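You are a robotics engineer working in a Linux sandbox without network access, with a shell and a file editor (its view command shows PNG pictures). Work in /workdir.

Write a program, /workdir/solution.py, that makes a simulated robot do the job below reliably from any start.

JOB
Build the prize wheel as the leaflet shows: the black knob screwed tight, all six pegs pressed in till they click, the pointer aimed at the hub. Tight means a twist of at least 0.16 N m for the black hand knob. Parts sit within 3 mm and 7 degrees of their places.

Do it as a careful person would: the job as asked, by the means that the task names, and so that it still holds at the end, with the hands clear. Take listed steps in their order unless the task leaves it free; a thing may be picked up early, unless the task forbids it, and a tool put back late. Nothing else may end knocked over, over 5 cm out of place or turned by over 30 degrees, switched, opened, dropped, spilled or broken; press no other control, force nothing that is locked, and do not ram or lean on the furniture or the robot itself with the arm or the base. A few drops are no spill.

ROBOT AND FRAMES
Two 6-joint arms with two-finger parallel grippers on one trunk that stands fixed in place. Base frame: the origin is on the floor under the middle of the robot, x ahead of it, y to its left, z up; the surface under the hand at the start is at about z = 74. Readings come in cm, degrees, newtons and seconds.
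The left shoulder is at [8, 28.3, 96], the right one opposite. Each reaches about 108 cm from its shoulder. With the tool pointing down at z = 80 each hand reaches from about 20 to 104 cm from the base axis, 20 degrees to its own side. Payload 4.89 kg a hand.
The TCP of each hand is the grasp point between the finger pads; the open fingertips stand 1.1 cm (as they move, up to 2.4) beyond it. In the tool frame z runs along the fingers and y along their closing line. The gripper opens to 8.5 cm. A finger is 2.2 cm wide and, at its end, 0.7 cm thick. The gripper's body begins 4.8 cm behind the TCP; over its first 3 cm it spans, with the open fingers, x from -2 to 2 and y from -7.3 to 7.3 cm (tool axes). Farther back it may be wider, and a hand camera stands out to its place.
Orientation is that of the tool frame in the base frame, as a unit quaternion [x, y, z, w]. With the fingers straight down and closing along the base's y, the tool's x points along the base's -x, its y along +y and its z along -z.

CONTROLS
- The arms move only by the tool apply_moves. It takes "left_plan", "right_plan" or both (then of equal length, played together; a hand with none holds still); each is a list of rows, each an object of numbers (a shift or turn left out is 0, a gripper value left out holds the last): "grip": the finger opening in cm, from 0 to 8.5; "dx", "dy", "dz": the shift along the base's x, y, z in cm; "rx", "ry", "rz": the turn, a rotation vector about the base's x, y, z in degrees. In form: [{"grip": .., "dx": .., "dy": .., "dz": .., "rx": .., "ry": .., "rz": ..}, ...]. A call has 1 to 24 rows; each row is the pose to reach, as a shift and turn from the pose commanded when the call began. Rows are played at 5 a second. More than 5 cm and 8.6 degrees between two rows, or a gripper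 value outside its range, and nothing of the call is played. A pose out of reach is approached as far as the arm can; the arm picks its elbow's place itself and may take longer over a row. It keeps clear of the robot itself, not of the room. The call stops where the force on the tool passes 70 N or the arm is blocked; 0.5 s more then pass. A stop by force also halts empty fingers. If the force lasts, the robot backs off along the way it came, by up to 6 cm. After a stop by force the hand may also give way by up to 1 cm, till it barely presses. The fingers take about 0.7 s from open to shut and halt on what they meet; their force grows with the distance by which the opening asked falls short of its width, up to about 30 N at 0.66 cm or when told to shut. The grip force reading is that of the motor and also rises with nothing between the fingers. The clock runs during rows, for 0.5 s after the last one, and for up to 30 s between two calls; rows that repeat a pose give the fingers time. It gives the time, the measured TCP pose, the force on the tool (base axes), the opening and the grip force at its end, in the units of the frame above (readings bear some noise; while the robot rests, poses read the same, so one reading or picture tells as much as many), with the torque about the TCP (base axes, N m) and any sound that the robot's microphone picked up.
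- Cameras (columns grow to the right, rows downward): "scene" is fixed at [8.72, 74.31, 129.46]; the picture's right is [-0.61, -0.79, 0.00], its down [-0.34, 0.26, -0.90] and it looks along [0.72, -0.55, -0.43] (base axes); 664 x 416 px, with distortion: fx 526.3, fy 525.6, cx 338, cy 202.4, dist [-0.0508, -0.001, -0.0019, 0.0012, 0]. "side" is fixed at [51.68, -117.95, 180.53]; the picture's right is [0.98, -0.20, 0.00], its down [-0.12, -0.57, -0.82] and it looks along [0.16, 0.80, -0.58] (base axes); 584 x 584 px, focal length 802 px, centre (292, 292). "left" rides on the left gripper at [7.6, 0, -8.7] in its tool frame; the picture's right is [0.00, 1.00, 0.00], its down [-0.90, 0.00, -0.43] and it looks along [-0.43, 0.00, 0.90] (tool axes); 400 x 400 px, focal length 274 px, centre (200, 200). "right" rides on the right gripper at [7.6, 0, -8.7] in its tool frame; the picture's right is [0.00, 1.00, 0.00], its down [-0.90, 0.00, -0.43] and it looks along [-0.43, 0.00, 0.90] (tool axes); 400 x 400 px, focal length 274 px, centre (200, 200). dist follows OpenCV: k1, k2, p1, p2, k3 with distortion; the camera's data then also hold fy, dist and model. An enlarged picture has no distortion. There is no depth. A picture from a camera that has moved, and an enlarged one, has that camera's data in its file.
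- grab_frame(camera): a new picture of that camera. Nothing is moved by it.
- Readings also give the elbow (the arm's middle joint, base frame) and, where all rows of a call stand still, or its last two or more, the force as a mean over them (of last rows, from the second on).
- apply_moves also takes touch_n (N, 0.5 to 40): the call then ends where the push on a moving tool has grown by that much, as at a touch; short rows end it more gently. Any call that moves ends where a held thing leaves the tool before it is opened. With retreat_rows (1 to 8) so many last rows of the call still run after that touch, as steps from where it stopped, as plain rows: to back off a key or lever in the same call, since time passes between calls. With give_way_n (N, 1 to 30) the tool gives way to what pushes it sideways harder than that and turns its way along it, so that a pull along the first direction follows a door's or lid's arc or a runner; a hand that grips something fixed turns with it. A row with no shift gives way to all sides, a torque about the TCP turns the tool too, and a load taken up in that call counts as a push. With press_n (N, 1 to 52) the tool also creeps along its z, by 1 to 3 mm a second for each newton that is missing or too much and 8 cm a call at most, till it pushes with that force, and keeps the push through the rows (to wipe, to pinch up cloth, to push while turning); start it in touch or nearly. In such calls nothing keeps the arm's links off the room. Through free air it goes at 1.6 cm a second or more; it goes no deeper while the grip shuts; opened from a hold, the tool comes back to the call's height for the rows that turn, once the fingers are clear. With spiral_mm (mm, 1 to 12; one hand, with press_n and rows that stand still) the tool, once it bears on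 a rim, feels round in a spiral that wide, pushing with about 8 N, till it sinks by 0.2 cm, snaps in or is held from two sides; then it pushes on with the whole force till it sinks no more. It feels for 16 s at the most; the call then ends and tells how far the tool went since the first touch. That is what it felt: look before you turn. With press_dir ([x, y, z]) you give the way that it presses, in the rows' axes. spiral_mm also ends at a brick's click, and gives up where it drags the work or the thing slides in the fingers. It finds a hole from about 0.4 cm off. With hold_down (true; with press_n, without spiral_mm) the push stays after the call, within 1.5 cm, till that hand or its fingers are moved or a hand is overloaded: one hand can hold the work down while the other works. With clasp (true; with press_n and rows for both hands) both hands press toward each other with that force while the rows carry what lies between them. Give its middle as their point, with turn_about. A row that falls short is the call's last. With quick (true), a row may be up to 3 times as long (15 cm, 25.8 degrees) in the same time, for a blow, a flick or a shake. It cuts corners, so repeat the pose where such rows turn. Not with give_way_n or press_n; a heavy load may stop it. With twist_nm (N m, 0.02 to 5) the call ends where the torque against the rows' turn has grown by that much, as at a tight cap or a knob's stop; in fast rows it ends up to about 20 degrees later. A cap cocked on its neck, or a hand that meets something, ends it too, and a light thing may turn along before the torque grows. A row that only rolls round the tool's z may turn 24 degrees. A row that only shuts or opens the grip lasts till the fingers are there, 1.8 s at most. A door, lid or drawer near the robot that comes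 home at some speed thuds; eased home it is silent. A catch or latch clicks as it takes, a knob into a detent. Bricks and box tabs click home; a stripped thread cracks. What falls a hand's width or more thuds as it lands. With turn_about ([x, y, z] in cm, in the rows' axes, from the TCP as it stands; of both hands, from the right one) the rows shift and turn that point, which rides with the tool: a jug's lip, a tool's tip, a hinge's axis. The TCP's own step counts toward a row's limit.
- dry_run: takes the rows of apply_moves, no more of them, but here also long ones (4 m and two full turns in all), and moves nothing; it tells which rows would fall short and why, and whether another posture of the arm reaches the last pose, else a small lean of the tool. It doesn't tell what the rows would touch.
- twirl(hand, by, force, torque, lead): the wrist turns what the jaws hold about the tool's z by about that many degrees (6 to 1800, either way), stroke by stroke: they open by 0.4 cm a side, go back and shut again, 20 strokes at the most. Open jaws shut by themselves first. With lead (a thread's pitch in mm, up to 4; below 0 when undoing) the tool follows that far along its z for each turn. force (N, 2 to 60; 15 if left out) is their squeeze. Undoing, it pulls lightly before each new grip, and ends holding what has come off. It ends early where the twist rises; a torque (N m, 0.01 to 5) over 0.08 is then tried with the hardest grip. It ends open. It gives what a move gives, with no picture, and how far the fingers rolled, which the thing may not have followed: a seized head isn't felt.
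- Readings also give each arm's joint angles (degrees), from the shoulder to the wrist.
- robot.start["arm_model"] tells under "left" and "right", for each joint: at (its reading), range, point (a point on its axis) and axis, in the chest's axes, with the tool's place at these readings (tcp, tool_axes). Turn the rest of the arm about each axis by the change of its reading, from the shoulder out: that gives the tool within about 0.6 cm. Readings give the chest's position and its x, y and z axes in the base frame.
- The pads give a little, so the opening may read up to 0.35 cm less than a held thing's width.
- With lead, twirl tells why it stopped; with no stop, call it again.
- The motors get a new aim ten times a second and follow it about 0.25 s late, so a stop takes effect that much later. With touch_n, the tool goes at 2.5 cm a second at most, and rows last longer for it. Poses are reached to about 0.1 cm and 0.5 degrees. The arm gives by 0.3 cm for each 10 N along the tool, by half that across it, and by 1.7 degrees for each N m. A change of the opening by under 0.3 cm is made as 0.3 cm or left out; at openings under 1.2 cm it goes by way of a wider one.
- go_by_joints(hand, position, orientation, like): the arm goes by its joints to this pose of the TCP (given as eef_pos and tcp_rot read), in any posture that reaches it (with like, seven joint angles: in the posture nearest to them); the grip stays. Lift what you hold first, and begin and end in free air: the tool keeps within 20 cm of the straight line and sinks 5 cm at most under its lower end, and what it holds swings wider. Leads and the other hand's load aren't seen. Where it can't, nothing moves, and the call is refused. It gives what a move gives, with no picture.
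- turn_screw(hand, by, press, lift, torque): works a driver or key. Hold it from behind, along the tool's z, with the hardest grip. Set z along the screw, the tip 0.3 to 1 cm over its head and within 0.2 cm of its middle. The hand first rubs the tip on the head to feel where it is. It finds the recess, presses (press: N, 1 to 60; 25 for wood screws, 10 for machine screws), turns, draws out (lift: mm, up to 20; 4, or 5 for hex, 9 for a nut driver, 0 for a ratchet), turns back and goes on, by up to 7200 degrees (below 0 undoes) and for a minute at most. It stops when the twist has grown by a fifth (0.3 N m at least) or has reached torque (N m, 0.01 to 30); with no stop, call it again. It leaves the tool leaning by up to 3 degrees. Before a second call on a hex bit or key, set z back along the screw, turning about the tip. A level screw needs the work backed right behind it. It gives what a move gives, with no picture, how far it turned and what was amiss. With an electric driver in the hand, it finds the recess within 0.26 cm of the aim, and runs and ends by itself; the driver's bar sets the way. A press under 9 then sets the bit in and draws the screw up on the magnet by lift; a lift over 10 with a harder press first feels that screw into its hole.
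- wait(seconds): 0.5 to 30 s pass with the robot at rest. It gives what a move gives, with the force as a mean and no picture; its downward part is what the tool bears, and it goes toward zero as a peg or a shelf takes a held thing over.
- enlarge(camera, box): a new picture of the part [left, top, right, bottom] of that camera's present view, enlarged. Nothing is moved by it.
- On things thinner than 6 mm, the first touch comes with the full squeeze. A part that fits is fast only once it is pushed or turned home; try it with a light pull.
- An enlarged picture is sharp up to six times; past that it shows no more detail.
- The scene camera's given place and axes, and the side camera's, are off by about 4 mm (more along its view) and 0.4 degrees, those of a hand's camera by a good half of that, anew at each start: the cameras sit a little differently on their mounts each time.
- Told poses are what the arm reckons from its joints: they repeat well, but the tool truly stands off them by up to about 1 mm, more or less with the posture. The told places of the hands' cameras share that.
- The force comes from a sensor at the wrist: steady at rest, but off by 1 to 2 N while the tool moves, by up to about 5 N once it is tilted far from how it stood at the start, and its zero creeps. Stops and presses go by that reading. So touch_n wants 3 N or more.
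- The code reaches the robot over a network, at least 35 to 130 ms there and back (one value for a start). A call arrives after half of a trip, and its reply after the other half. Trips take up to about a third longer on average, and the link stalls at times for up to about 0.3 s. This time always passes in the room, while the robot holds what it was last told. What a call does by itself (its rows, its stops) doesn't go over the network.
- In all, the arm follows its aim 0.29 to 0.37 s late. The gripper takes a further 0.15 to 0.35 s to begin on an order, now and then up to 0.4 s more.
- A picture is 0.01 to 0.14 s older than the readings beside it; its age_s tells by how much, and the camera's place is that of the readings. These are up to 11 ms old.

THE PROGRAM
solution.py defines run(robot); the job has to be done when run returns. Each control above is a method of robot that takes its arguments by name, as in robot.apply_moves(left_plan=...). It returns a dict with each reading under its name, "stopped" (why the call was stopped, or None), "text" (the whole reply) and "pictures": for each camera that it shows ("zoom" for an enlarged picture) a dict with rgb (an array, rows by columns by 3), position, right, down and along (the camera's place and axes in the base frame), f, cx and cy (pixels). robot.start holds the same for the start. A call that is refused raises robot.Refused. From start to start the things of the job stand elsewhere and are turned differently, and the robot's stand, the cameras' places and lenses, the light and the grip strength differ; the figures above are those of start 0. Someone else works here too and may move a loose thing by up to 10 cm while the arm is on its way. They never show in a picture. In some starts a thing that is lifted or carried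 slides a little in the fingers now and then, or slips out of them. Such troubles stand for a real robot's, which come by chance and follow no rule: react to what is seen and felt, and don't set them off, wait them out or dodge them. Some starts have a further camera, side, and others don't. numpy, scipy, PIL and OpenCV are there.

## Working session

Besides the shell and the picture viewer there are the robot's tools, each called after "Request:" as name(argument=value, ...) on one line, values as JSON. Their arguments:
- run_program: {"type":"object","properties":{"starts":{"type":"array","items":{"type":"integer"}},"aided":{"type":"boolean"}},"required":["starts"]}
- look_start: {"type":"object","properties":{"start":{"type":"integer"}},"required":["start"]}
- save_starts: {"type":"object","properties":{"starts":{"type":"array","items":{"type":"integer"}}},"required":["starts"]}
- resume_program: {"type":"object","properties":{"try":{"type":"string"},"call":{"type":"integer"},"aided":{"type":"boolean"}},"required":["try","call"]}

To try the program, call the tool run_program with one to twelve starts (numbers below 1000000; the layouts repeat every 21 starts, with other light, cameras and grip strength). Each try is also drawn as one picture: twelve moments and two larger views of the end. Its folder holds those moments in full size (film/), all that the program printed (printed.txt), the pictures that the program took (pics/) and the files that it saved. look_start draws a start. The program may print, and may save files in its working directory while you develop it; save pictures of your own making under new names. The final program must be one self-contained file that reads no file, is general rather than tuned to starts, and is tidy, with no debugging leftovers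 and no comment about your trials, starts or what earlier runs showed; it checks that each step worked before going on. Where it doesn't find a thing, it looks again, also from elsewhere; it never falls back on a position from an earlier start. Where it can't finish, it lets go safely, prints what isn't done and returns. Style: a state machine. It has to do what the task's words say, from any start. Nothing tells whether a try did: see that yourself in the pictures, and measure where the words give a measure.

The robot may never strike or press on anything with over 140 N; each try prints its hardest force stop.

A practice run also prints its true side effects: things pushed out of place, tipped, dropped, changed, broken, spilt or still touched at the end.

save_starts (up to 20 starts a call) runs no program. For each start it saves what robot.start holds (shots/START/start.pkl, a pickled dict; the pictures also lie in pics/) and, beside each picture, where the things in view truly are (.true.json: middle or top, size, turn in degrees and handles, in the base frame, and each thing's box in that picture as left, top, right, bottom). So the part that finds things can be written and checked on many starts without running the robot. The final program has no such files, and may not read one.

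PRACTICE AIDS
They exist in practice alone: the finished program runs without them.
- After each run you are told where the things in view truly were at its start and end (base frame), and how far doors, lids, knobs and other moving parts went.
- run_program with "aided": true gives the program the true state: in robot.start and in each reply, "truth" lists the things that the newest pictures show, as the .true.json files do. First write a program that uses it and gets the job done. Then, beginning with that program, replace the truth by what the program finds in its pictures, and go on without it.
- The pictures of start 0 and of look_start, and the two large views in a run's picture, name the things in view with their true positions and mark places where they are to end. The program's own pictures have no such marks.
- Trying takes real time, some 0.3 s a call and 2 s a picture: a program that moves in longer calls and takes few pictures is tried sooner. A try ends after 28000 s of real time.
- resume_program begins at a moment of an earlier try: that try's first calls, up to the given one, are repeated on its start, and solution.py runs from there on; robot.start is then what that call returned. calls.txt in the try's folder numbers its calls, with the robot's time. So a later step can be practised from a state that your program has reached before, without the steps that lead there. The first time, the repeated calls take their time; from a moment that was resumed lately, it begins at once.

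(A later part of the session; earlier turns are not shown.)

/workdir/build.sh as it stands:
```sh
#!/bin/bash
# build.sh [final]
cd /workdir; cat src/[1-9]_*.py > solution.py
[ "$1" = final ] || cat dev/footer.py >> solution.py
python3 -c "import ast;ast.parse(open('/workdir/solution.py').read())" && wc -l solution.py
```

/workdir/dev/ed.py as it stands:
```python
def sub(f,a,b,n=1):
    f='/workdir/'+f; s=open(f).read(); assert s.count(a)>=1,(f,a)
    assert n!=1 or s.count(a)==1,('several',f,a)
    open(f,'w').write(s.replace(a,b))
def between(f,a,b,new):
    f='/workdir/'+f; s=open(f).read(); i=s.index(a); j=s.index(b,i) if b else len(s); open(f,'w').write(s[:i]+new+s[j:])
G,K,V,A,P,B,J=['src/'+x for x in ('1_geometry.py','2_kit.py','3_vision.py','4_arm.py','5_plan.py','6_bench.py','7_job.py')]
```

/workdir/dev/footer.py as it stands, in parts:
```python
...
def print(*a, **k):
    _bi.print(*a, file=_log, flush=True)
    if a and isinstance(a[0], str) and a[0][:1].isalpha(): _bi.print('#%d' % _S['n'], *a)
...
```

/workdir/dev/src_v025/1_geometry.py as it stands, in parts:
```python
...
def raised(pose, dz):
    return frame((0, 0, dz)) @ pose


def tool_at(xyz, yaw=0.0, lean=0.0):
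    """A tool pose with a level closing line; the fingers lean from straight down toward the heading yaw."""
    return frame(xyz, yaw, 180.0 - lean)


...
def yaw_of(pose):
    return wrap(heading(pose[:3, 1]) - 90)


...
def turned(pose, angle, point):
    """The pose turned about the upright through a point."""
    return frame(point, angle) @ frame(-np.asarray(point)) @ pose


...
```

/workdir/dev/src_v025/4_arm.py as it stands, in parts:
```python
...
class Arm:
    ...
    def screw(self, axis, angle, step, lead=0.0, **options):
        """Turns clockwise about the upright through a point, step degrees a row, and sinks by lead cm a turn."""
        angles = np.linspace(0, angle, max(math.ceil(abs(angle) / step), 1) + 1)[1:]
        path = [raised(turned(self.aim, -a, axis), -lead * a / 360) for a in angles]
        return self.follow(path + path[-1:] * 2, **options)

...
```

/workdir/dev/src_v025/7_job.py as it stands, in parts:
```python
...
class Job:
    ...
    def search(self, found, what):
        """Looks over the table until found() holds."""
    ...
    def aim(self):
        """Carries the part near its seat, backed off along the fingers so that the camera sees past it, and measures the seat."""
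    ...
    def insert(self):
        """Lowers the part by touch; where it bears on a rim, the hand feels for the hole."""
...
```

```bash
cd /workdir; python3 dev/brief.py '027*'; awk '/== thread/,/== check/' runs/027_start22/log.txt | cut -c1-260
```

```text
## 027_start22

disc: !!FORCED drag disc [68.76 34.29 0.00 y-0.0 t0.0] !!drag: the disc was hemmed in <recover>
disc: l#72 l0 g0.02
whee: l#92 l-0 SLIDv98[0.02 0.04 0.48]tilt 0  g0.49 g0.49 g0.48 g0.47 g0.08 g0.07 g-0.20 w-0
wash: r#120 l10 !!aim: FORCED aim <recover> !!aim: FORCED aim <recover> !!aim: FORCED aim <recover> <set_down>
wash: r#151 l10 g-0.03 w-0
knob: l#174 l0 tw 0.12 0.13 0.14 0.23 0.21 0.29 w+16
peg: l#265 l0 g0.45 !!FORCED press snap w-0
peg: l#289 l-0 g0.47 <click> g0.14 snap w-1
peg: l#310 l0 g0.47 <click> g0.13 snap w-3
peg: r#332 l0 g0.44 <click> g0.16 snap w-2
peg: l#355 l0 g0.43 !!FORCED press snap w-1
peg: r#381 l0 g0.41 !!FORCED press snap w-1
post: r#411 l-0 !!aim: FORCED aim <recover> !!aim: FORCED aim <recover> !!aim: FORCED aim <recover> <set_down>
post: r#441 l0 g-0.01 w+1
poin: !!FORCED drag pointer [89.36 -12.03 2.05 y2.3 t0.0] !!drag: the pointer was hemmed in <recover>
poin: r#472 l-0 g-0.06 w+1 !!the prize wheel is built
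## 027_start23

disc: !!FORCED drag disc [73.47 36.77 0.00 y0.0 t0.0] !!drag: the disc was hemmed in <recover>
disc: l#64 l-0 g-0.02
whee: l#84 l0 g0.02 w+0
wash: l#105 l19 !!aim: FORCED aim <recover> !!aim: FORCED aim <recover> !!aim: FORCED aim <recover> <set_down>
wash: l#136 l20 g-0.04 w+0
knob: l#156 l0 tw 0.14 0.17 0.23 0.17 0.26 w+1
peg: l#245 l6 g0.51 !!FORCED press snap w+0
peg: l#270 l2 g0.44 <click> g0.10 snap w-0
peg: l#290 l-0 g0.49 <click> g0.14 snap w+0
peg: l#311 l-0 g0.46 <click> g0.17 snap w-0
peg: l#331 l-0 g0.50 !!FORCED press snap w+0
peg: l#356 l-0 g0.45 !!FORCED press snap w+0
post: r#386 l5 !!aim: FORCED aim <recover> !!aim: FORCED aim <recover> !!aim: FORCED aim <recover> <set_down>
post: r#415 l5 g-0.04 w+1
poin: !!FORCED drag pointer [88.86 -5.66 2.05 y-3.7 t0.0] REACH#432 !!drag: the pointer was hemmed in <recover>
poin: r#445 l-0 g-0.03 w+2 !!the prize wheel is built
== thread knob  cpu 19
   #181 t306 l {'press_n': 3} [82.06 13.39 10.17 y-33.4 l0.1] F[0.5 0.6 2.9] T[-0.07, 0.11, 0.0] o3.47  
   #182 t313 l {'press_n': 3, 'twist_nm': 0.1} [82.16 13.42 10.12 y-150.2 l0.5] F[-5.5 -0.8  1.7] T[-0.09, -0.07, 0.03] o3.47  
   #183 t314 l {'press_n': 3, 'twist_nm': 0.1} [82.23 13.41 10.10 y-156.1 l0.2] F[-6.8  1.7  3.4] T[-0.17, 0.08, 0.02] o3.47  
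   #184 t316 l  [82.33 13.41 10.13 y-156.2 l0.0] F[-0.7  1.3 -4.9] T[-0.11, 0.02, -0.03] o3.47  
   #185 t316 l  [82.36 13.40 10.13 y-156.2 l-0.1] F[-0.6  0.8 -3.8] T[-0.09, 0.0, -0.03] o3.47  
== tighten knob  cpu 19
   #186 t318 l  [82.36 13.38 10.21 y-156.2 l-0.1] F[ 0.   0.1 -0.8] T[-0.03, 0.01, -0.01] o4.67  
   #187 t322 l  [82.08 13.27 10.22 y2.1 l-0.2] F[-0.1 -0.2  0. ] T[0.03, 0.0, -0.01] o4.67  
   #188 t327 l  [82.30 13.22 10.17 y143.9 l-0.1] F[-0.3  0.3 -1. ] T[-0.06, -0.04, -0.01] o4.67  
   #189 t328 l  [82.33 13.32 10.22 y144.0 l-0.1] F[ 0.1  4.1 -0.5] T[-0.07, -0.17, -0.02] o3.47  
   #190 t335 l {'twist_nm': 0.1} [82.22 13.18 10.21 y74.4 l0.2] F[ 3.1  1.3 -0.6] T[-0.02, -0.05, 0.03] o3.47  
   #191 t340 l {'twist_nm': 0.1} [82.08 13.20 10.19 y4.4 l0.0] F[ 3.4 -2.3 -0.5] T[0.02, 0.16, 0.03] o3.47  
   #192 t344 l {'twist_nm': 0.1} [82.02 13.35 10.14 y-65.3 l0.1] F[-0.5 -3.4  2. ] T[0.03, 0.04, 0.02] o3.47  
   #193 t349 l {'twist_nm': 0.1} [82.19 13.53 10.11 y-135.3 l0.0] F[-2.1 -0.6  0.1] T[-0.05, 0.01, 0.02] o3.47  
   #194 t351 l {'twist_nm': 0.1} [82.33 13.61 10.11 y-156.0 l-0.3] F[-0.1  3.1 -0.8] T[-0.04, -0.08, 0.02] o3.47  
   #195 t352 l  [82.27 13.44 10.11 y-156.0 l-0.3] F[ 0.5  0.  -0.8] T[-0.01, 0.08, -0.01] o4.67  
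   #196 t357 l  [81.99 13.19 10.06 y1.7 l-0.1] F[ 0.1  0.2 -1.2] T[-0.04, 0.03, -0.01] o4.67  
   #197 t362 l  [82.38 13.26 10.05 y143.9 l-0.1] F[ 0.1  0.8 -0.3] T[-0.12, 0.02, 0.0] o4.67  
   #198 t364 l  [82.45 13.36 10.11 y143.9 l-0.0] F[2.2 3.1 0.2] T[0.02, 0.13, -0.03] o3.47  
   #199 t369 l {'twist_nm': 0.1} [82.16 13.25 10.08 y74.3 l0.2] F[-1.2  6.   1.6] T[-0.06, -0.02, 0.03] o3.47  
   #200 t374 l {'twist_nm': 0.1} [82.01 13.25 10.07 y4.2 l0.0] F[ 1.4  2.8 -0.8] T[0.17, 0.09, 0.02] o3.47  
   #201 t378 l {'twist_nm': 0.1} [82.04 13.43 10.04 y-65.3 l-0.1] F[3.6 2.  1.1] T[0.01, -0.12, 0.04] o3.47  
   #202 t383 l {'twist_nm': 0.1} [82.25 13.36 10.00 y-135.3 l-0.3] F[ 1.2 -1.7  0.3] T[-0.22, -0.13, 0.03] o3.47  
   #203 t385 l {'twist_nm': 0.1} [82.26 13.41 9.99 y-155.9 l-0.1] F[-1.6 -2.9  2.2] T[-0.35, -0.13, 0.02] o3.47  
   #204 t387 l  [82.25 13.41 9.99 y-155.9 l-0.1] F[-0.3  0.5 -0.1] T[-0.08, -0.03, 0.0] o4.67  
   #205 t392 l  [81.96 13.33 9.95 y2.1 l-0.2] F[ 0.   0.1 -0.6] T[-0.04, 0.02, -0.02] o4.67  
   #206 t396 l  [82.33 13.32 9.96 y143.8 l-0.2] F[ 0.   0.3 -0.2] T[-0.05, 0.0, -0.01] o4.67  
   #207 t398 l  [82.25 13.20 10.00 y143.8 l-0.1] F[-1.9 -2.5  0.3] T[-0.12, 0.02, 0.01] o3.47  
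   #208 t403 l {'twist_nm': 0.1} [82.05 13.17 9.97 y74.2 l-0.2] F[-2.9 -1.9 -0.3] T[-0.04, 0.23, 0.03] o3.47  
   #209 t408 l {'twist_nm': 0.1} [81.99 13.44 9.96 y4.4 l-0.3] F[-3.   1.2 -0.9] T[0.31, -0.02, 0.03] o3.47  
   #210 t412 l {'twist_nm': 0.1} [82.17 13.61 9.91 y-65.3 l-0.4] F[ 0.1  3.7 -1. ] T[0.04, -0.15, 0.03] o3.47  
   #211 t417 l {'twist_nm': 0.1} [82.37 13.41 9.89 y-135.2 l-0.3] F[ 3.2  1.7 -0.6] T[-0.1, -0.01, 0.03] o3.47  
   #212 t419 l {'twist_nm': 0.1} [82.29 13.31 9.89 y-156.1 l-0.2] F[ 0.6  0.7 -0.2] T[-0.11, 0.03, 0.01] o3.47  
   #213 t420 l  [82.29 13.30 9.89 y-156.1 l-0.2] F[-0.3  0.   0.1] T[-0.01, -0.03, -0.01] o4.65  
   #214 t425 l  [82.02 13.37 9.85 y1.8 l-0.2] F[-0.1  0.6  0.2] T[-0.09, 0.0, 0.0] o4.65  
   #215 t430 l  [82.22 13.20 9.85 y143.7 l0.3] F[ 0.1 -0.1 -0.3] T[0.0, 0.01, -0.01] o4.65  
   #216 t431 l  [82.15 13.11 9.86 y143.8 l0.3] F[-1.7 -1.9  0. ] T[-0.08, 0.04, 0.01] o3.45  
   #217 t436 l {'twist_nm': 0.1} [81.98 13.20 9.85 y73.9 l-0.4] F[-1.2 -3.1 -1.3] T[-0.15, 0.02, 0.02] o3.45  
   #218 t440 l {'twist_nm': 0.1} [81.95 13.34 9.83 y4.1 l-0.1] F[-3.3 -1.2  0. ] T[-0.08, 0.13, 0.02] o3.45  
   #219 t445 l {'twist_nm': 0.1} [82.12 13.52 9.79 y-65.5 l-0.1] F[-3.7 -1.6 -0.9] T[0.0, -0.01, 0.01] o3.45  
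   #220 t450 l {'twist_nm': 0.1} [82.37 13.56 9.76 y-135.3 l-0.2] F[-0.6  3.9 -1.1] T[-0.12, -0.08, 0.03] o3.45  
   #221 t452 l {'twist_nm': 0.1} [82.37 13.35 9.78 y-156.5 l-0.2] F[-0.1  3.8 -0.6] T[-0.14, 0.05, 0.02] o3.45  
   #222 t453 l  [82.36 13.18 9.78 y-156.5 l-0.2] F[-0.4  0.5  0. ] T[-0.08, -0.04, -0.01] o4.65  
   #223 t458 l  [82.10 13.41 9.75 y1.6 l0.1] F[ 0.1  0.5 -0.2] T[-0.08, 0.03, -0.01] o4.65  
   #224 t463 l  [82.26 13.13 9.77 y143.8 l0.0] F[-0.4  0.7 -0.2] T[-0.12, -0.06, -0.02] o4.65  
   #225 t464 l  [82.24 13.21 9.81 y143.9 l-0.0] F[ 0.1  4.7 -0.3] T[-0.2, -0.08, 0.0] o3.45  
   #226 t469 l {'twist_nm': 0.1} [82.08 13.20 9.79 y74.0 l-0.1] F[ 4.2 -0.8 -0.5] T[-0.09, -0.1, 0.01] o3.45  
   #227 t474 l {'twist_nm': 0.1} [81.93 13.34 9.79 y4.2 l-0.1] F[-0.2 -2.6  0.3] T[0.13, 0.13, 0.01] o3.45  
   #228 t478 l {'twist_nm': 0.1} [82.07 13.46 9.75 y-65.6 l-0.2] F[-6.2 -0.8  2.7] T[-0.05, -0.06, 0.02] o3.45  
   #229 t483 l {'twist_nm': 0.1} [82.41 13.47 9.73 y-135.3 l0.0] F[-3.8  4.4  2.4] T[0.02, -0.02, 0.03] o3.45  
   #230 t485 l {'twist_nm': 0.1} [82.45 13.42 9.71 y-156.2 l-0.1] F[-0.7  5.6  1.5] T[0.07, 0.13, 0.02] o3.45  
   #231 t487 l  [82.44 13.43 9.71 y-156.3 l-0.1] F[ 0.1  0.5 -0.6] T[-0.09, 0.02, -0.01] o4.60  
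   #232 t491 l  [81.99 13.23 9.63 y1.6 l-0.0] F[ 0.4  1.  -0.5] T[-0.16, 0.07, -0.02] o4.60  
   #233 t496 l  [82.37 13.12 9.64 y143.6 l-0.0] F[ 0.   0.5 -0.5] T[-0.09, 0.0, -0.01] o4.60  
   #234 t498 l  [82.44 13.24 9.73 y143.6 l-0.0] F[3.2 3.9 0.6] T[-0.09, 0.11, -0.03] o3.45  
   #235 t504 l {'twist_nm': 0.1} [82.15 13.09 9.70 y73.9 l0.1] F[2.8 1.5 1.6] T[-0.08, 0.04, 0.02] o3.45  
   #236 t508 l {'twist_nm': 0.1} [81.94 13.17 9.66 y4.1 l0.3] F[ 3.9 -2.1  1.1] T[0.07, 0.14, 0.02] o3.45  
   #237 t513 l {'twist_nm': 0.1} [81.95 13.37 9.63 y-65.6 l0.2] F[-1.2 -2.7  2. ] T[-0.04, -0.17, 0.03] o3.45  
   #238 t518 l {'twist_nm': 0.1} [82.16 13.57 9.61 y-135.2 l0.2] F[-6.  -1.5  2.7] T[-0.06, -0.06, 0.02] o3.45  
   #239 t520 l {'twist_nm': 0.1} [82.38 13.62 9.59 y-156.1 l0.2] F[-5.2  1.3  2.8] T[-0.15, -0.04, 0.01] o3.45  
   #240 t522 l  [82.37 13.62 9.59 y-156.1 l0.2] F[ 0.   0.1 -0.3] T[-0.03, 0.01, -0.01] o4.60  
   #241 t526 l  [82.01 13.22 9.53 y1.6 l-0.1] F[-0.2  0.1  0. ] T[-0.02, -0.01, -0.01] o4.60  
   #242 t531 l  [82.51 13.24 9.56 y143.6 l0.0] F[-0.2  0.1 -0.6] T[-0.02, -0.01, -0.01] o4.60  
   #243 t533 l  [82.55 13.29 9.59 y143.6 l-0.0] F[1.2 2.7 0.2] T[-0.05, -0.04, -0.03] o3.40  
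   #244 t539 l {'twist_nm': 0.1} [82.12 13.07 9.56 y74.2 l0.1] F[-0.9  3.7  0.4] T[0.07, 0.01, 0.03] o3.40  
   #245 t544 l {'twist_nm': 0.1} [81.86 13.27 9.54 y4.4 l-0.0] F[1.  4.2 0.6] T[-0.19, -0.05, 0.04] o3.40  
   #246 t548 l {'twist_nm': 0.1} [82.02 13.57 9.51 y-65.4 l-0.1] F[1.7 0.8 0.5] T[0.04, -0.07, 0.03] o3.40  
   #247 t551 l {'twist_nm': 0.1} [82.08 13.56 9.49 y-98.3 l-0.2] F[-0.5  0.3  0.1] T[-0.03, -0.07, -0.16] o3.40 STOP stopped in row 11 (left hand): the torque grew by the amount asked; the commanded pose is now the measured one 
   #248 t553 l  [82.10 13.55 9.49 y-100.9 l-0.2] F[ 0.7  0.2 -0.8] T[-0.05, -0.04, 0.12] o3.40  
   #249 t554 l  [82.12 13.55 9.49 y-103.6 l-0.3] F[ 0.  -0.1 -0.4] T[-0.02, -0.08, 0.13] o3.40  
   #250 t556 l  [82.16 13.54 9.46 y-106.7 l-0.4] F[0.6 0.5 0.2] T[-0.11, 0.05, 0.14] o3.40  
   #251 t558 l  [82.17 13.53 9.46 y-109.4 l-0.5] F[-0.2  0.2 -0.6] T[-0.05, -0.12, 0.23] o3.40  
   #252 t559 l  [82.15 13.56 9.45 y-112.7 l-0.3] F[-0.7  0.2 -0.3] T[0.0, 0.04, 0.21] o3.40  
   #253 t561 l  [82.17 13.54 9.45 y-115.5 l-0.4] F[-0.3 -0.3  0.3] T[0.01, -0.1, 0.29] o3.40  
   #254 t562 l  [82.18 13.55 9.45 y-116.1 l-0.1] F[-0.1  0.4 -0.5] T[-0.07, -0.01, 0.0] o4.12  
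   #255 t564 l  [82.12 13.55 12.40 y-116.1 l-0.1] F[-0.1  0.  -1.1] T[-0.01, -0.01, -0.03] o4.12  
== check knob  cpu 19
```

```bash
cd /workdir; cat > dev/knobturn.py <<'EOF'
import glob,re,sys
for f in sorted(glob.glob('/workdir/runs/'+sys.argv[1]+'/log.txt')):
    L=open(f).read().split('\n'); st=''; yaw=None; before=None; out=[]; y0=None
    for i,l in enumerate(L):
        if l.startswith('=='):
            st=l.split()[1]; kind=l.split()[2]
            if st=='tighten': before=yaw; out=[]; stop=False
        if 'off_cloth' in l and '->' in L[i+1] and float(re.search(r' q(\S+)',l)[1])>.6:
            yaw=float(re.search(r'y(\S+)',L[i+1])[1])
            if st=='check' and kind=='knob' and before is not None:
                print(f.split('/')[-2], 'base turned %+.1f'%((yaw-before+180)%360-180), 'hand %.0f'%(y1-y0), ' '.join(out)); before=None
        if st=='tighten' and l.startswith('   #'):
            y=float(re.search(r' y(\S+)',l)[1])
            if 'torque grew' in l: stop=True; y0=y
            if stop and re.search(r'o3\.[2-5]',l): out.append(re.search(r'T\[[^\]]*, (\S+)\]',l)[1]); y1=y
EOF
python3 dev/knobturn.py '0[12]*'
```

```text
017_start1 base turned -4.3 hand -2 -0.16 0.28
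017_start2 base turned -0.3 hand -11 -0.14 0.17 0.2 0.21 0.27
017_start3 base turned -0.1 hand -11 -0.14 0.21 0.22 0.26 0.32
017_start4 base turned -10.3 hand -11 -0.14 0.18 0.2 0.23 0.28
017_start5 base turned +0.0 hand -8 -0.17 0.2 0.23 0.27
017_start6 base turned -11.7 hand -11 -0.18 0.19 0.23 0.21 0.27
017_start8 base turned -2.7 hand -14 -0.14 0.16 0.19 0.23 0.23 0.25
017_start9 base turned -1.3 hand -12 -0.15 0.18 0.21 0.23 0.27
020_start13 base turned -4.0 hand -11 -0.14 0.17 0.18 0.21 0.26
020_start17 base turned -2.5 hand -11 -0.14 0.17 0.21 0.25 0.29
020_start2 base turned -5.5 hand -14 -0.15 0.17 0.18 0.23 0.24 0.3
021_start17 base turned -8.5 hand -14 -0.14 0.16 0.2 0.25 0.21 0.31
022_start16 base turned -3.0 hand -8 -0.17 0.2 0.22 0.24
023_start17 base turned -1.3 hand -11 -0.12 0.18 0.22 0.26 0.27
023_start18 base turned -7.2 hand -8 -0.13 0.17 0.2 0.23
023_start19 base turned -1.3 hand -11 -0.17 0.18 0.22 0.25 0.29
024_start21 base turned -0.3 hand -11 -0.15 0.15 0.19 0.23 0.25
024_start29 base turned +0.1 hand -24 -0.09 -0.02 -0.06 -0.05 -0.04 -0.06 0.03 -0.01 -0.04 -0.13 -0.15 -0.02 -0.01 -0.05 -0.02 -0.04 -0.03 0.0 -0.04 -0.1 -0.12 -0.04 -0.01 0.0 0.0 0.0 0.0 -0.04 0.0 -0.12 -0.08 -0.01 -0.02 0.02 -0.07 0.0 0.06 -0.01 0.04 -0.14 -0.08 -0.03 -0.02 -0.02 -0.03 0.0 0.0 -0.03 -0.03 -0.16 -0.12 -0.01 -0.03 -0.01 -0.01 0.01 -0.02 -0.01 0.0 -0.11 -0.12 -0.03 -0.08 0.02 -0.06 -0.04 -0.05 -0.05 0.01 -0.16 -0.12 -0.03 -0.04 -0.09 -0.06 -0.04 -0.01 -0.01 -0.03 -0.13 -0.15 0.0 -0.02 -0.03 -0.04 0.03 0.05 0.06 0.16
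024_start32 base turned +0.1 hand -11 -0.1 0.03 0.0 -0.06 -0.06 0.01 -0.03 -0.02 -0.07 -0.06 -0.11 -0.02 -0.06 -0.03 -0.02 0.0 -0.01 -0.02 -0.07 -0.09 -0.07 -0.04 -0.05 0.0 -0.03 0.02 -0.04 0.06 0.03 -0.1 -0.14 -0.07 -0.07 -0.07 -0.08 -0.06 -0.04 -0.06 -0.05 -0.1 -0.18 0.05 0.08 0.09 0.19
024_start34 base turned -6.3 hand -2 -0.1 -0.03 -0.04 0.01 0.04 0.02 0.04 0.07 0.05 -0.04 -0.12 0.09 0.02 0.0 -0.09 -0.03 0.14 0.04 -0.13 0.01 0.04 0.05 0.01 0.09 0.08 0.06 0.13 0.09 -0.06 -0.03 0.13 0.02 0.0 -0.12 0.03 0.13 0.03 -0.11 -0.03 0.03 0.06 0.04 0.05 0.07 0.12 0.09 0.08 -0.06 -0.06 0.14 0.05 0.05 -0.13 0.07 0.18 0.08 -0.15 0.0 0.01 0.05 0.02 0.08 0.07 0.09 0.06 0.12 -0.1 -0.11 0.15 -0.14 0.36
024_start35 base turned -0.3 hand -8 -0.22 0.19 0.2 0.26
024_start38 base turned -3.0 hand -8 0.13 0.24 0.21 0.19 0.22 0.19 0.18 0.19 0.21 -0.04 0.04 0.1 0.15 0.14 0.09 0.15 0.18 0.15 0.19 -0.01 0.11 0.21 0.21 0.2 0.19 0.21 0.19 0.18 0.19 -0.02 0.13 0.21 0.07 -0.01 0.2 0.2 -0.03 0.08 0.12 0.18 0.17 0.16 0.16 0.19 0.19 0.2 -0.02 0.07 0.23 0.1 -0.02 0.21 0.13 -0.02 0.18 0.16 -0.01 0.18 0.12 -0.04 0.18 0.15 -0.01 0.21 0.12 -0.02 0.19 0.11 -0.04 0.11 0.2 0.13 0.17 0.18 0.21 0.17 0.17 0.18 0.01 0.09 -0.01 0.35 0.35 0.42
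025_start29 base turned -18.6 hand -14 -0.16 0.16 0.19 0.23 0.23 0.24
025_start32 base turned -15.4 hand -8 -0.16 0.17 0.19 0.24
025_start33 base turned -3.7 hand -8 -0.12 0.18 0.21 0.25
025_start37 base turned -0.7 hand -11 -0.14 0.16 0.19 0.21 0.24
027_start22 base turned -16.5 hand -17 -0.16 0.12 0.13 0.14 0.23 0.21 0.29
027_start23 base turned -1.1 hand -14 -0.12 0.14 0.17 0.23 0.17 0.26
```

```bash
cd /workdir; cat > dev/knobforce.py <<'EOF'
import glob,re,sys,numpy as np
for f in sorted(glob.glob('/workdir/runs/'+sys.argv[1]+'/log.txt')):
    L=open(f).read().split('\n'); st=''; b=None; before=None
    for i,l in enumerate(L):
        if l.startswith('=='):
            st=l.split()[1]; kind=l.split()[2]
            if st=='tighten': before=b; F=[]; P=[]
        if 'off_cloth' in l and '->' in L[i+1] and float(re.search(r' q(\S+)',l)[1])>.6:
            b=np.array([float(x) for x in re.search(r'\[(\S+) (\S+) \S+ y(\S+)',L[i+1]).groups()])
            if st=='check' and kind=='knob' and before is not None:
                P=np.array(P); d=b-before
                print(f.split('/')[-2], 'turn %+5.1f shift %.2f'%((d[2]+180)%360-180,np.hypot(*d[:2])), 'side force mean %.1f max %.1f'%(np.mean(F),np.max(F)), 'tcp radius %.2f'%np.linalg.norm(P-P.mean(0),axis=1).mean(), len(F)); before=None
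        if st=='tighten' and l.startswith('   #') and 'twist_nm' in l:
            F.append(np.hypot(*[float(x) for x in re.search(r'F\[(.*?)\]',l)[1].split()][:2]))
            P.append([float(x) for x in re.search(r'\[(\S+) (\S+) \S+ y',l).groups()])
EOF
python3 dev/knobforce.py '0[12]*'
```

```text
017_start1 turn  -4.3 shift 0.09 side force mean 2.6 max 4.5 tcp radius 0.16 20
017_start2 turn  -0.3 shift 0.06 side force mean 0.6 max 3.0 tcp radius 0.02 20
017_start3 turn  -0.1 shift 0.08 side force mean 1.2 max 5.0 tcp radius 0.02 20
017_start4 turn -10.3 shift 0.05 side force mean 2.9 max 5.9 tcp radius 0.10 20
017_start5 turn  +0.0 shift 0.09 side force mean 1.7 max 4.0 tcp radius 0.04 20
017_start6 turn -11.7 shift 0.08 side force mean 3.9 max 5.4 tcp radius 0.15 20
017_start8 turn  -2.7 shift 0.03 side force mean 1.6 max 4.1 tcp radius 0.11 20
017_start9 turn  -1.3 shift 0.04 side force mean 1.1 max 4.1 tcp radius 0.06 20
020_start13 turn  -4.0 shift 0.07 side force mean 1.8 max 4.5 tcp radius 0.13 34
020_start17 turn  -2.5 shift 0.04 side force mean 1.5 max 3.9 tcp radius 0.04 33
020_start2 turn  -5.5 shift 0.05 side force mean 1.6 max 4.1 tcp radius 0.06 33
021_start17 turn  -8.5 shift 0.19 side force mean 3.3 max 6.5 tcp radius 0.10 33
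022_start16 turn  -3.0 shift 0.06 side force mean 2.2 max 5.0 tcp radius 0.09 34
023_start17 turn  -1.3 shift 0.05 side force mean 2.4 max 5.0 tcp radius 0.07 33
023_start18 turn  -7.2 shift 0.06 side force mean 3.3 max 6.0 tcp radius 0.09 33
023_start19 turn  -1.3 shift 0.12 side force mean 1.2 max 4.1 tcp radius 0.04 34
024_start21 turn  -0.3 shift 0.11 side force mean 1.2 max 4.7 tcp radius 0.06 33
024_start29 turn  +0.1 shift 0.25 side force mean 0.7 max 1.6 tcp radius 0.15 9
024_start32 turn  +0.1 shift 0.06 side force mean 0.9 max 1.3 tcp radius 0.24 5
024_start34 turn  -6.3 shift 0.13 side force mean 2.2 max 5.1 tcp radius 0.56 34
024_start35 turn  -0.3 shift 0.16 side force mean 0.6 max 0.6 tcp radius 0.00 1
024_start38 turn  -3.0 shift 0.04 side force mean 2.9 max 6.0 tcp radius 0.37 33
025_start29 turn -18.6 shift 0.17 side force mean 3.7 max 6.9 tcp radius 0.11 34
025_start32 turn -15.4 shift 0.26 side force mean 3.5 max 6.8 tcp radius 0.12 33
025_start33 turn  -3.7 shift 0.08 side force mean 1.7 max 4.3 tcp radius 0.05 34
025_start37 turn  -0.7 shift 0.05 side force mean 1.8 max 4.9 tcp radius 0.08 34
027_start22 turn -16.5 shift 0.26 side force mean 3.7 max 6.3 tcp radius 0.21 34
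027_start23 turn  -1.1 shift 0.06 side force mean 1.2 max 3.9 tcp radius 0.03 33
```

```bash
cd /workdir; python3 - <<'EOF'
import sys; sys.path.insert(0,'dev')
from ed import *
sub(A,'''        """Turns clockwise about the upright through a point, step degrees a row, and sinks by lead cm a turn."""''',
'''        """Turns clockwise straight above a point, step degrees a row, and sinks by lead cm a turn."""''')
sub(A,'''        path = [raised(turned(self.aim, -a, axis), -lead * a / 360) for a in angles]''',
'''        path = [tool_at((*axis[:2], self.aim[2, 3] - lead * a / 360), yaw_of(self.aim) - a) for a in angles]''')
EOF
./build.sh
```

```text
1787 solution.py
```

Request:
run_program(starts=[22,24,25,26])

```text
start 22: the program ran to its end; ended at 793 s after 379 calls; force stops 0; side effects: none; picture: runs/028_start22/film.png
truly, at the start (base frame, cm): walnut wheel base middle [82.0, 11.5, 77.6], turned -93.0 degrees; white bearing disc middle [68.7, 34.3, 74.4], turned 69.0 degrees; rainbow wheel middle [90.7, 37.7, 75.4], turned -95.0 degrees; thick brass washer middle [88.5, -16.5, 76.3], turned -90.0 degrees; square pointer post middle [88.5, -6.3, 77.3], turned -90.0 degrees; red pointer middle [88.9, -12.0, 76.6], turned 3.0 degrees; white wheel peg middle [71.2, -8.4, 76.2], turned -90.0 degrees; white wheel peg middle [75.8, -8.4, 76.2], turned -90.0 degrees; white wheel peg middle [71.2, -13.0, 76.2], turned -90.0 degrees; white wheel peg middle [75.8, -13.0, 76.2], turned -90.0 degrees; white wheel peg middle [71.2, -17.6, 76.2], turned -90.0 degrees; white wheel peg middle [75.8, -17.6, 76.2], turned -90.0 degrees; black hand knob middle [60.9, 3.1, 75.3], turned -146.0 degrees
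truly, at the end (base frame, cm): walnut wheel base middle [82.0, 11.5, 77.6], turned -93.0 degrees; white bearing disc middle [82.2, 13.4, 76.4], turned 51.0 degrees; rainbow wheel middle [82.2, 13.4, 78.2], turned -94.0 degrees; thick brass washer middle [82.2, 13.4, 79.8], turned -124.0 degrees; square pointer post middle [81.5, 2.2, 77.2], turned -3.0 degrees; red pointer middle [81.5, 2.6, 79.1], turned -93.0 degrees; white wheel peg middle [82.6, 20.8, 78.4], turned -63.0 degrees; white wheel peg middle [88.8, 16.7, 78.4], turned -63.0 degrees; white wheel peg middle [75.5, 10.1, 78.4], turned -78.0 degrees; white wheel peg middle [76.0, 17.5, 78.4], turned -64.0 degrees; white wheel peg middle [88.3, 9.3, 78.4], turned -56.0 degrees; white wheel peg middle [81.7, 6.0, 78.4], turned -80.0 degrees; black hand knob middle [82.1, 13.4, 81.5], turned -144.0 degrees
#379 the prize wheel is built

start 24: the program ran to its end; ended at 914 s after 420 calls; force stops 0; side effects: none; picture: runs/028_start24/film.png
truly, at the start (base frame, cm): walnut wheel base middle [87.0, 4.1, 77.6], turned -92.0 degrees; white bearing disc middle [67.1, 12.7, 74.4], turned 119.0 degrees; rainbow wheel middle [77.4, 30.9, 75.4], turned 11.0 degrees; thick brass washer middle [88.5, -25.9, 76.3], turned -89.0 degrees; square pointer post middle [88.5, -16.3, 77.3], turned -90.0 degrees; red pointer middle [88.1, -21.5, 76.6], turned 0.0 degrees; white wheel peg middle [71.2, -18.4, 76.2], turned -90.0 degrees; white wheel peg middle [75.8, -18.4, 76.2], turned -90.0 degrees; white wheel peg middle [71.2, -23.0, 76.2], turned -90.0 degrees; white wheel peg middle [75.8, -23.0, 76.2], turned -90.0 degrees; white wheel peg middle [71.2, -27.6, 76.2], turned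 -90.0 degrees; white wheel peg middle [75.8, -27.6, 76.2], turned -90.0 degrees; black hand knob middle [68.9, 2.1, 75.3], turned 132.0 degrees
truly, at the end (base frame, cm): walnut wheel base middle [86.9, 4.1, 77.6], turned -93.0 degrees; white bearing disc middle [87.1, 6.0, 76.4], turned 116.0 degrees; rainbow wheel middle [87.1, 6.0, 78.2], turned -94.0 degrees; thick brass washer middle [87.1, 6.0, 79.8], turned -137.0 degrees; square pointer post middle [86.4, -5.2, 77.2], turned -3.0 degrees; red pointer middle [86.4, -4.9, 79.1], turned -93.0 degrees; white wheel peg middle [87.5, 13.4, 78.4], turned -63.0 degrees; white wheel peg middle [80.5, 2.7, 78.4], turned -87.0 degrees; white wheel peg middle [93.7, 9.3, 78.4], turned -64.0 degrees; white wheel peg middle [86.6, -1.4, 78.4], turned -79.0 degrees; white wheel peg middle [93.2, 1.9, 78.4], turned -64.0 degrees; white wheel peg middle [80.9, 10.1, 78.4], turned -78.0 degrees; black hand knob middle [87.0, 6.0, 81.5], turned 158.0 degrees; gold ball finial middle [68.5, 52.0, 75.1], turned -90.0 degrees; gold ball finial middle [68.5, 57.5, 75.1], turned -90.0 degrees; candy chalkboard middle [68.5, 66.3, 78.4], turned -90.0 degrees
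#316 press: the peg has not clicked
#420 the prize wheel is built

start 25: the program ran to its end; ended at 842 s after 382 calls; force stops 0; side effects: none; picture: runs/028_start25/film.png
truly, at the start (base frame, cm): walnut wheel base middle [82.7, 9.7, 77.6], turned -100.0 degrees; white bearing disc middle [60.6, 33.4, 74.4], turned 18.0 degrees; rainbow wheel middle [77.6, 39.0, 75.4], turned -11.0 degrees; thick brass washer middle [83.5, -21.5, 76.3], turned -90.0 degrees; square pointer post middle [83.5, -11.3, 77.3], turned -90.0 degrees; red pointer middle [83.1, -16.5, 76.6], turned 0.0 degrees; white wheel peg middle [66.2, -13.4, 76.2], turned -90.0 degrees; white wheel peg middle [70.8, -13.4, 76.2], turned -90.0 degrees; white wheel peg middle [66.2, -18.0, 76.2], turned -90.0 degrees; white wheel peg middle [70.8, -18.0, 76.2], turned -90.0 degrees; white wheel peg middle [66.2, -22.6, 76.2], turned -90.0 degrees; white wheel peg middle [70.8, -22.6, 76.2], turned -90.0 degrees; black hand knob middle [64.2, 1.5, 75.3], turned -34.0 degrees
truly, at the end (base frame, cm): walnut wheel base middle [82.6, 9.7, 77.6], turned -100.0 degrees; white bearing disc middle [83.0, 11.6, 76.4], turned 7.0 degrees; rainbow wheel middle [83.0, 11.6, 78.2], turned -103.0 degrees; thick brass washer middle [83.0, 11.6, 79.8], turned -103.0 degrees; square pointer post middle [81.0, 0.6, 77.2], turned -10.0 degrees; red pointer middle [81.0, 0.9, 79.1], turned -100.0 degrees; white wheel peg middle [88.4, 6.5, 78.4], turned -59.0 degrees; white wheel peg middle [90.1, 13.8, 78.4], turned -72.0 degrees; white wheel peg middle [84.7, 18.8, 78.4], turned -72.0 degrees; white wheel peg middle [77.6, 16.6, 78.4], turned -72.0 degrees; white wheel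 peg middle [81.4, 4.4, 78.4], turned -59.0 degrees; white wheel peg middle [76.0, 9.4, 78.4], turned -57.0 degrees; black hand knob middle [83.0, 11.6, 81.5], turned 26.0 degrees; gold ball finial middle [63.5, 57.0, 75.1], turned -90.0 degrees; orange candy cup middle [72.5, 60.0, 75.7], turned -90.0 degrees; teal candy cup middle [72.5, 68.0, 75.7], turned -90.0 degrees
#382 the prize wheel is built

start 26: the program ran to its end; ended at 784 s after 377 calls; force stops 0; side effects: none; picture: runs/028_start26/film.png
truly, at the start (base frame, cm): walnut wheel base middle [86.5, 4.4, 77.6], turned -98.0 degrees; white bearing disc middle [66.7, 32.5, 74.4], turned -134.0 degrees; rainbow wheel middle [87.5, 37.0, 75.4], turned -136.0 degrees; thick brass washer middle [88.5, -21.5, 76.3], turned -90.0 degrees; square pointer post middle [88.5, -11.3, 77.3], turned -90.0 degrees; red pointer middle [88.1, -16.5, 76.6], turned 0.0 degrees; white wheel peg middle [71.2, -13.4, 76.2], turned -90.0 degrees; white wheel peg middle [75.8, -13.4, 76.2], turned -90.0 degrees; white wheel peg middle [71.2, -18.0, 76.2], turned -90.0 degrees; white wheel peg middle [75.8, -18.0, 76.2], turned -90.0 degrees; white wheel peg middle [71.2, -22.6, 76.2], turned -90.0 degrees; white wheel peg middle [75.8, -22.6, 76.2], turned -90.0 degrees; black hand knob middle [68.3, 4.4, 75.3], turned 140.0 degrees
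truly, at the end (base frame, cm): walnut wheel base middle [86.5, 4.5, 77.6], turned -99.0 degrees; white bearing disc middle [86.8, 6.4, 76.4], turned -144.0 degrees; rainbow wheel middle [86.8, 6.4, 78.2], turned -100.0 degrees; thick brass washer middle [86.8, 6.4, 79.8], turned -130.0 degrees; square pointer post middle [85.0, -4.7, 77.2], turned -9.0 degrees; red pointer middle [85.1, -4.3, 79.1], turned -99.0 degrees; white wheel peg middle [88.1, 13.7, 78.4], turned -69.0 degrees; white wheel peg middle [92.5, 1.6, 78.4], turned -85.0 degrees; white wheel peg middle [79.9, 3.9, 78.4], turned -85.0 degrees; white wheel peg middle [93.7, 8.9, 78.4], turned -47.0 degrees; white wheel peg middle [81.1, 11.1, 78.4], turned -55.0 degrees; white wheel peg middle [85.5, -0.9, 78.4], turned -71.0 degrees; black hand knob middle [86.8, 6.4, 81.5], turned 148.0 degrees; gold ball finial middle [68.5, 57.0, 75.1], turned -90.0 degrees; gold ball finial middle [68.5, 62.5, 75.1], turned -90.0 degrees; candy chalkboard middle [68.5, 71.3, 78.4], turned -90.0 degrees
#377 the prize wheel is built
```

```bash
cd /workdir; python3 dev/knobforce.py '028*'; python3 dev/knobturn.py '028*'; python3 dev/brief.py '028*'; awk '/#29[0-9] /,/#345 /' runs/028_start24/log.txt | cut -c1-230 | sed -n 1,120p
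```

```text
028_start22 turn  +0.0 shift 0.01 side force mean 0.5 max 0.9 tcp radius 0.02 34
028_start24 turn  -0.9 shift 0.15 side force mean 1.0 max 4.3 tcp radius 0.04 34
028_start25 turn  -0.6 shift 0.12 side force mean 0.7 max 3.3 tcp radius 0.02 34
028_start26 turn  -1.2 shift 0.08 side force mean 0.9 max 4.3 tcp radius 0.03 34
028_start22 base turned +0.0 hand -11 -0.14 0.15 0.17 0.21 0.25
028_start24 base turned -0.9 hand -5 -0.18 0.19 0.24
028_start25 base turned -0.6 hand -14 -0.14 0.16 0.19 0.23 0.24 0.3
028_start26 base turned -1.2 hand -14 -0.13 0.15 0.16 0.21 0.21 0.28
## 028_start22

disc: l#58 l-0 g-0.01
whee: l#78 l-0 g-0.01 w-0
wash: r#100 l9 g-0.04 w-0
knob: l#123 l-0 tw 0.15 0.17 0.21 0.25 w-0
peg: l#212 l0 g0.40 <click> g0.09 snap w-0
peg: l#233 l-0 g0.41 <click> g0.11 snap w-0
peg: r#255 l0 g0.46 <click> g0.17 snap w-2
peg: l#278 l-0 g0.46 <click> g0.16 snap w-1
peg: r#300 l-0 g0.51 <click> g0.19 snap w-2
peg: l#323 l0 g0.47 <click> g0.12 snap w-2
post: r#346 l0 g-0.03 w-0
poin: r#365 l-0 g-0.01 w-1 !!the prize wheel is built
## 028_start24

disc: l#50 l0 g0.02
whee: l#70 l0 g0.02 w-0
wash: r#94 l10 g-0.05 w-0
knob: l#117 l-0 tw 0.19 0.24 w+1
peg: l#204 l14 g0.47 <click> g0.14 snap w-0
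peg: l#225 l5 g0.46 <click> g0.14 snap w+0
peg: r#248 l0 g0.43 <click> g0.15 snap w+0
peg: l#271 l-0 g0.46 <click> g0.14 snap w-0
peg: r#294 l-0 g0.39 <click> g0.11 g-0.44 !!press: the peg has not clicked <recover>
peg: l#332 l-5 g0.57 <click> g0.21 g-0.36 snap w-2
peg: r#366 l-0 g0.47 <click> g0.14 snap w-1
post: r#387 l-0 g-0.03 w-1
poin: r#406 l-0 g-0.04 w-1 !!the prize wheel is built
## 028_start25

disc: l#62 l-0 g0.02
whee: l#82 l-0 g-0.02 w-0
wash: r#105 l6 g-0.05 w-1
knob: l#127 l-0 tw -0.01 0.01 -0.01 0.0 0.0 -0.01 0.01 tw 0.16 0.19 0.23 0.24 0.3 w+0
peg: l#218 l-0 g0.44 <click> g0.15 snap w-1
peg: l#239 l-0 g0.47 <click> g0.17 snap w+0
peg: l#260 l-0 g0.48 <click> g0.15 snap w-0
peg: l#281 l-0 g0.49 <click> g0.16 snap w+0
peg: r#303 l0 g0.42 <click> g0.18 snap w-1
peg: l#327 l-0 g0.44 <click> g0.12 snap w-1
post: r#349 l-0 g-0.06 w-3
poin: r#368 l-0 g-0.05 w-3 !!the prize wheel is built
## 028_start26

disc: l#50 l0 g-0.03
whee: l#71 l0 g-0.00 w+0
wash: r#95 l10 g-0.05 w+0
knob: l#118 l-0 tw 0.15 0.16 0.21 0.21 0.28 w+1
peg: l#208 l10 g0.46 <click> g0.16 snap w-0
peg: l#228 l5 g0.45 <click> g0.10 snap w-0
peg: r#251 l0 g0.40 <click> g0.11 snap w-0
peg: l#274 l-0 g0.48 <click> g0.13 snap w+1
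peg: r#297 l0 g0.52 <click> g0.18 snap w+0
peg: l#320 l3 g0.43 <click> g0.14 snap w-0
post: r#344 l0 g-0.03 w-2
poin: r#363 l0 g-0.05 w-1 !!the prize wheel is built
   #291 t680 r  [75.79 -18.48 8.03 y14.9 l-0.2] F[ 0.4 -0.1  0.1] T[0.02, 0.04, 0.02] o2.48  
      fit v292 white q1.00 [ 0.    0.02 -0.    0.   -0.    0.  ]
        -> [75.81 -18.44 1.55 y-0.0 t0.0]
   #293 t682 r  [75.79 -18.48 6.61 y14.9 l-0.2] F[0. 0. 0.] T[0.0, -0.03, 0.02] o2.48  
   #294 t684 r {'touch_n': 8} [75.75 -18.43 4.30 y14.9 l-0.2] F[-0.3  0.1 -0.2] T[-0.01, -0.05, 0.01] o2.48  
   #295 t685 r  [75.75 -18.44 4.29 y14.9 l-0.2] F[-0.2  0.2 -0.2] T[-0.02, -0.04, 0.01] o1.24  
   #296 t687 r  [75.74 -18.45 5.99 y14.9 l-0.2] F[ 0.   0.2 -0.7] T[-0.04, -0.02, -0.02] o1.24  
== aim peg  cpu 28
   #297 t692 r  [80.32 2.75 10.48 y26.1 l-0.2] F[-0.1  0.1  0.1] T[-0.02, -0.03, 0.0] o1.24  
      fit v298 dark q1.00 [ 0.09 -0.07  0.    0.   -0.    0.  ]
        -> [80.46 2.66 3.80 y-93.7 t0.0]
== insert peg  cpu 28
   #299 t693 r  [80.39 2.66 8.37 y26.1 l-0.2] F[ 0.2 -0.2  0.1] T[0.02, 0.0, 0.01] o1.24  
   #300 t696 r {'touch_n': 5} [80.41 2.67 6.93 y26.1 l-0.2] F[0.4 0.4 0.8] T[-0.02, -0.01, 0.0] o1.24 STOP stopped in row 9 (right hand): touch 
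      gap 0.39
== click peg  cpu 28
   #301 t698 r {'press_n': 12} [80.42 2.68 6.65 y26.1 l-0.2] F[-2. -1. 11.] T[-0.04, 0.07, -0.02] o1.24  
      gap 0.11
   #302 t701 r {'press_n': 17} [80.52 2.74 6.10 y26.1 l0.1] F[-1.1 -0.5 14.5] T[0.03, 0.02, 0.01] o1.24  
      gap -0.44
   #303 t703 r  [80.51 2.71 6.18 y26.1 l0.2] F[ 0.2 -0.1 -0.1] T[0.01, -0.01, 0.01] o1.84  
   #304 t704 r  [80.46 2.65 7.74 y26.1 l-0.2] F[ 0.2  0.2 -0.7] T[-0.04, 0.02, 0.01] o1.84  
== press peg  cpu 28
   #305 t706 r  [80.33 2.60 9.83 y22.0 l-0.1] F[ 0.1 -0.1  0.4] T[0.04, -0.01, -0.01] o0.00  
   #306 t709 r {'touch_n': 5} [80.45 2.61 8.65 y22.0 l-0.1] F[0.2 0.1 1.7] T[0.0, -0.02, 0.03] o0.00 STOP stopped in row 8 (right hand): touch 
   #307 t711 r {'press_n': 15} [80.53 2.62 8.58 y22.0 l0.2] F[-1.6 -0.2 15.6] T[-0.02, -0.02, 0.02] o0.00  
   #308 t713 r  [80.40 2.61 9.02 y22.0 l-0.1] F[ 0.  -0.1 -0.6] T[0.0, -0.04, -0.01] o0.00  
   #309 t714 r {'touch_n': 5} [80.39 2.64 8.74 y22.0 l-0.1] F[0.1 0.2 1.1] T[-0.03, -0.05, -0.01] o0.00 STOP stopped in row 4 (right hand): touch 
   #310 t716 r {'press_n': 25} [80.51 2.72 8.56 y21.9 l0.7] F[-0.4 -0.6 24.7] T[-0.01, -0.08, -0.02] o0.00  
   #311 t718 r  [80.38 2.65 8.65 y22.0 l-0.5] F[0.  0.  4.4] T[0.04, -0.06, 0.0] o0.00  
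   #312 t720 r {'touch_n': 5} [80.41 2.65 8.67 y22.0 l-0.4] F[-0.4  0.1  1.4] T[-0.02, -0.05, 0.0] o0.00 STOP stopped in row 3 (right hand): touch 
   #313 t722 r {'press_n': 35} [80.60 2.73 8.47 y21.9 l0.5] F[-2.6 -1.8 34.2] T[-0.03, -0.08, 0.0] o0.00  
   #314 t724 r  [80.29 2.63 8.52 y22.0 l-0.5] F[ 0.5  0.2 10.5] T[0.02, 0.01, 0.0] o0.00  
   #315 t725 r {'touch_n': 5} [80.39 2.67 8.59 y22.0 l-0.6] F[-0.3 -0.3  2.7] T[-0.01, 0.06, 0.0] o0.00 STOP stopped in row 3 (right hand): touch 
   #316 t727 r  [80.35 2.68 12.67 y22.0 l-0.6] F[ 0.  -0.1 -0.7] T[0.03, -0.02, -0.02] o0.00  
press: the peg has not clicked
== recover peg  cpu 28
   #317 t728 r {'touch_n': 7} [80.36 2.67 12.67 y22.0 l-0.6] F[ 0.   0.1 -0.6] T[-0.01, 0.0, -0.03] o0.00  
   #318 t730 r  [80.43 2.68 22.94 y22.0 l0.1] F[ 0.1 -0.3 -0.7] T[0.04, -0.01, -0.02] o8.53  
   #320 t731 r  [83.27 2.14 21.64 y20.9 l9.9] F[-0.6  0.  -0.6] T[-0.01, -0.12, -0.02] o8.53  
      fit v321 painted q0.93 [ 0.09 -0.1   0.    0.   -0.   -0.  ]
        -> [87.10 5.91 2.80 y-93.8 t0.0]
      fit v321 off_cloth q1.00 [ 0.07 -0.14 -0.    0.    0.   -0.02]
        -> [87.05 5.89 0.00 y-93.0 t0.0]
      fit v321 off_cloth q1.00 [ 0.07 -0.14 -0.    0.    0.   -0.95]
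        -> [87.05 5.89 -0.00 y-93.0 t0.0]
== choose peg  cpu 29
== find peg  cpu 29
   #322 t736 r  [83.82 2.71 16.87 y91.9 l0.1] F[-0.3  0.3  0.1] T[-0.05, -0.07, -0.03] o8.53  
   #324 t738 r  [77.06 2.56 16.76 y91.9 l0.1] F[0.2 0.3 0. ] T[-0.05, 0.01, -0.03] o8.53  
      measure v323 peg 2 guesses -> [80.52 2.76 4.35 y-0.0 t5.6] q0.77
   chose [80.52 2.76 4.35 y-0.0 t5.6] 1.00 of ['85,57,2.2:0.56', '85,53,1.6:0.56', '76,-28,1.6:0.94', '88,7,4.7:0.58', '81,3,4.3:1.00']
== plan peg  cpu 30
   grasp left [80.79 2.71 7.12 y-9.0 l-5.6] 0.6 True False
== pick peg  cpu 30
   #326 t743 r  [55.76 -28.78 22.75 y15.5 l0.1] F[-0.2  0.4 -0.5] T[-0.07, -0.04, -0.01] o8.53  
   #327 t746 r  [43.97 -45.97 25.98 y-26.6 l0.0] F[-0.1  0.3  0.2] T[-0.05, -0.02, 0.0] o8.53  
   #328 t751 l  [80.68 2.61 12.79 y-9.3 l-5.8] F[-0.1 -0.6 -0.2] T[0.03, -0.02, -0.03] o2.52  
   #329 t752 l  [80.78 2.68 10.98 y-9.3 l-5.6] F[-0.3 -0.7  0.1] T[0.05, -0.06, -0.01] o2.52  
      fit v330 white q0.93 [-0.07  0.1  -0.   -0.   -0.    0.  ]
        -> [80.45 2.86 4.35 y-0.0 t5.6]
   #331 t754 l  [80.75 2.77 9.49 y-9.3 l-5.6] F[-0.1 -0.2  0.1] T[0.0, -0.02, 0.0] o2.52  
   #332 t756 l {'touch_n': 8} [80.72 2.75 7.12 y-9.3 l-5.6] F[-0.2 -0.7 -0.2] T[0.06, -0.03, -0.01] o2.52  
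   #333 t757 l  [80.73 2.75 7.13 y-9.3 l-5.6] F[ 0.  -0.8 -0.3] T[0.08, -0.02, -0.02] o1.28  
   #334 t759 l  [80.79 2.84 8.79 y-9.3 l-5.6] F[ 0.  -0.5 -0.4] T[0.03, -0.02, -0.04] o1.28  
== aim peg  cpu 30
   #335 t761 l  [80.45 2.72 11.61 y-14.1 l-0.1] F[-0.6 -0.6 -0.5] T[0.04, -0.11, -0.02] o1.28  
      fit v336 dark q1.00 [-0.06  0.06  0.   -0.   -0.    0.  ]
        -> [80.35 2.81 3.80 y-94.7 t0.0]
== insert peg  cpu 30
   #337 t763 l  [80.34 2.81 8.52 y-14.1 l-0.1] F[ 0.   0.  -0.8] T[-0.03, -0.02, -0.01] o1.28  
   #338 t766 l {'touch_n': 5} [80.40 2.78 7.17 y-14.1 l-0.1] F[-0.1 -0.3  0.8] T[-0.01, -0.07, -0.01] o1.28 STOP stopped in row 9 (left hand): touch 
      gap 0.57
== click peg  cpu 30
   #339 t768 l {'press_n': 12} [80.44 2.79 6.81 y-14.1 l0.1] F[-0.4 -0.7 11.4] T[0.04, -0.04, 0.0] o1.28  
      gap 0.21
   #340 t770 l {'press_n': 17} [80.49 2.78 6.24 y-14.0 l0.2] F[-1.1 -0.7 13.8] T[0.02, -0.03, 0.0] o1.24  
      gap -0.36
   #341 t773 l  [80.49 2.77 6.31 y-14.1 l0.2] F[-0.1 -0.5 -0.6] T[0.04, -0.03, -0.01] o1.84  
   #342 t774 l  [80.39 2.74 7.92 y-14.1 l0.2] F[ 0.1 -0.2 -0.9] T[-0.01, 0.0, -0.03] o1.84  
== press peg  cpu 30
   #343 t776 l  [80.32 2.83 9.80 y-18.8 l-0.3] F[-0.2 -0.3 -0.4] T[0.01, -0.02, 0.0] o0.00  
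   #344 t778 l {'touch_n': 5} [80.35 2.78 8.69 y-18.8 l-0.3] F[ 0.3 -0.6  1.5] T[0.05, 0.03, -0.01] o0.00 STOP stopped in row 8 (left hand): touch 
   #345 t781 l {'press_n': 15} [80.43 2.73 8.58 y-18.8 l0.1] F[-1.  -0.2 13.7] T[0.0, -0.04, 0.01] o0.00  
```

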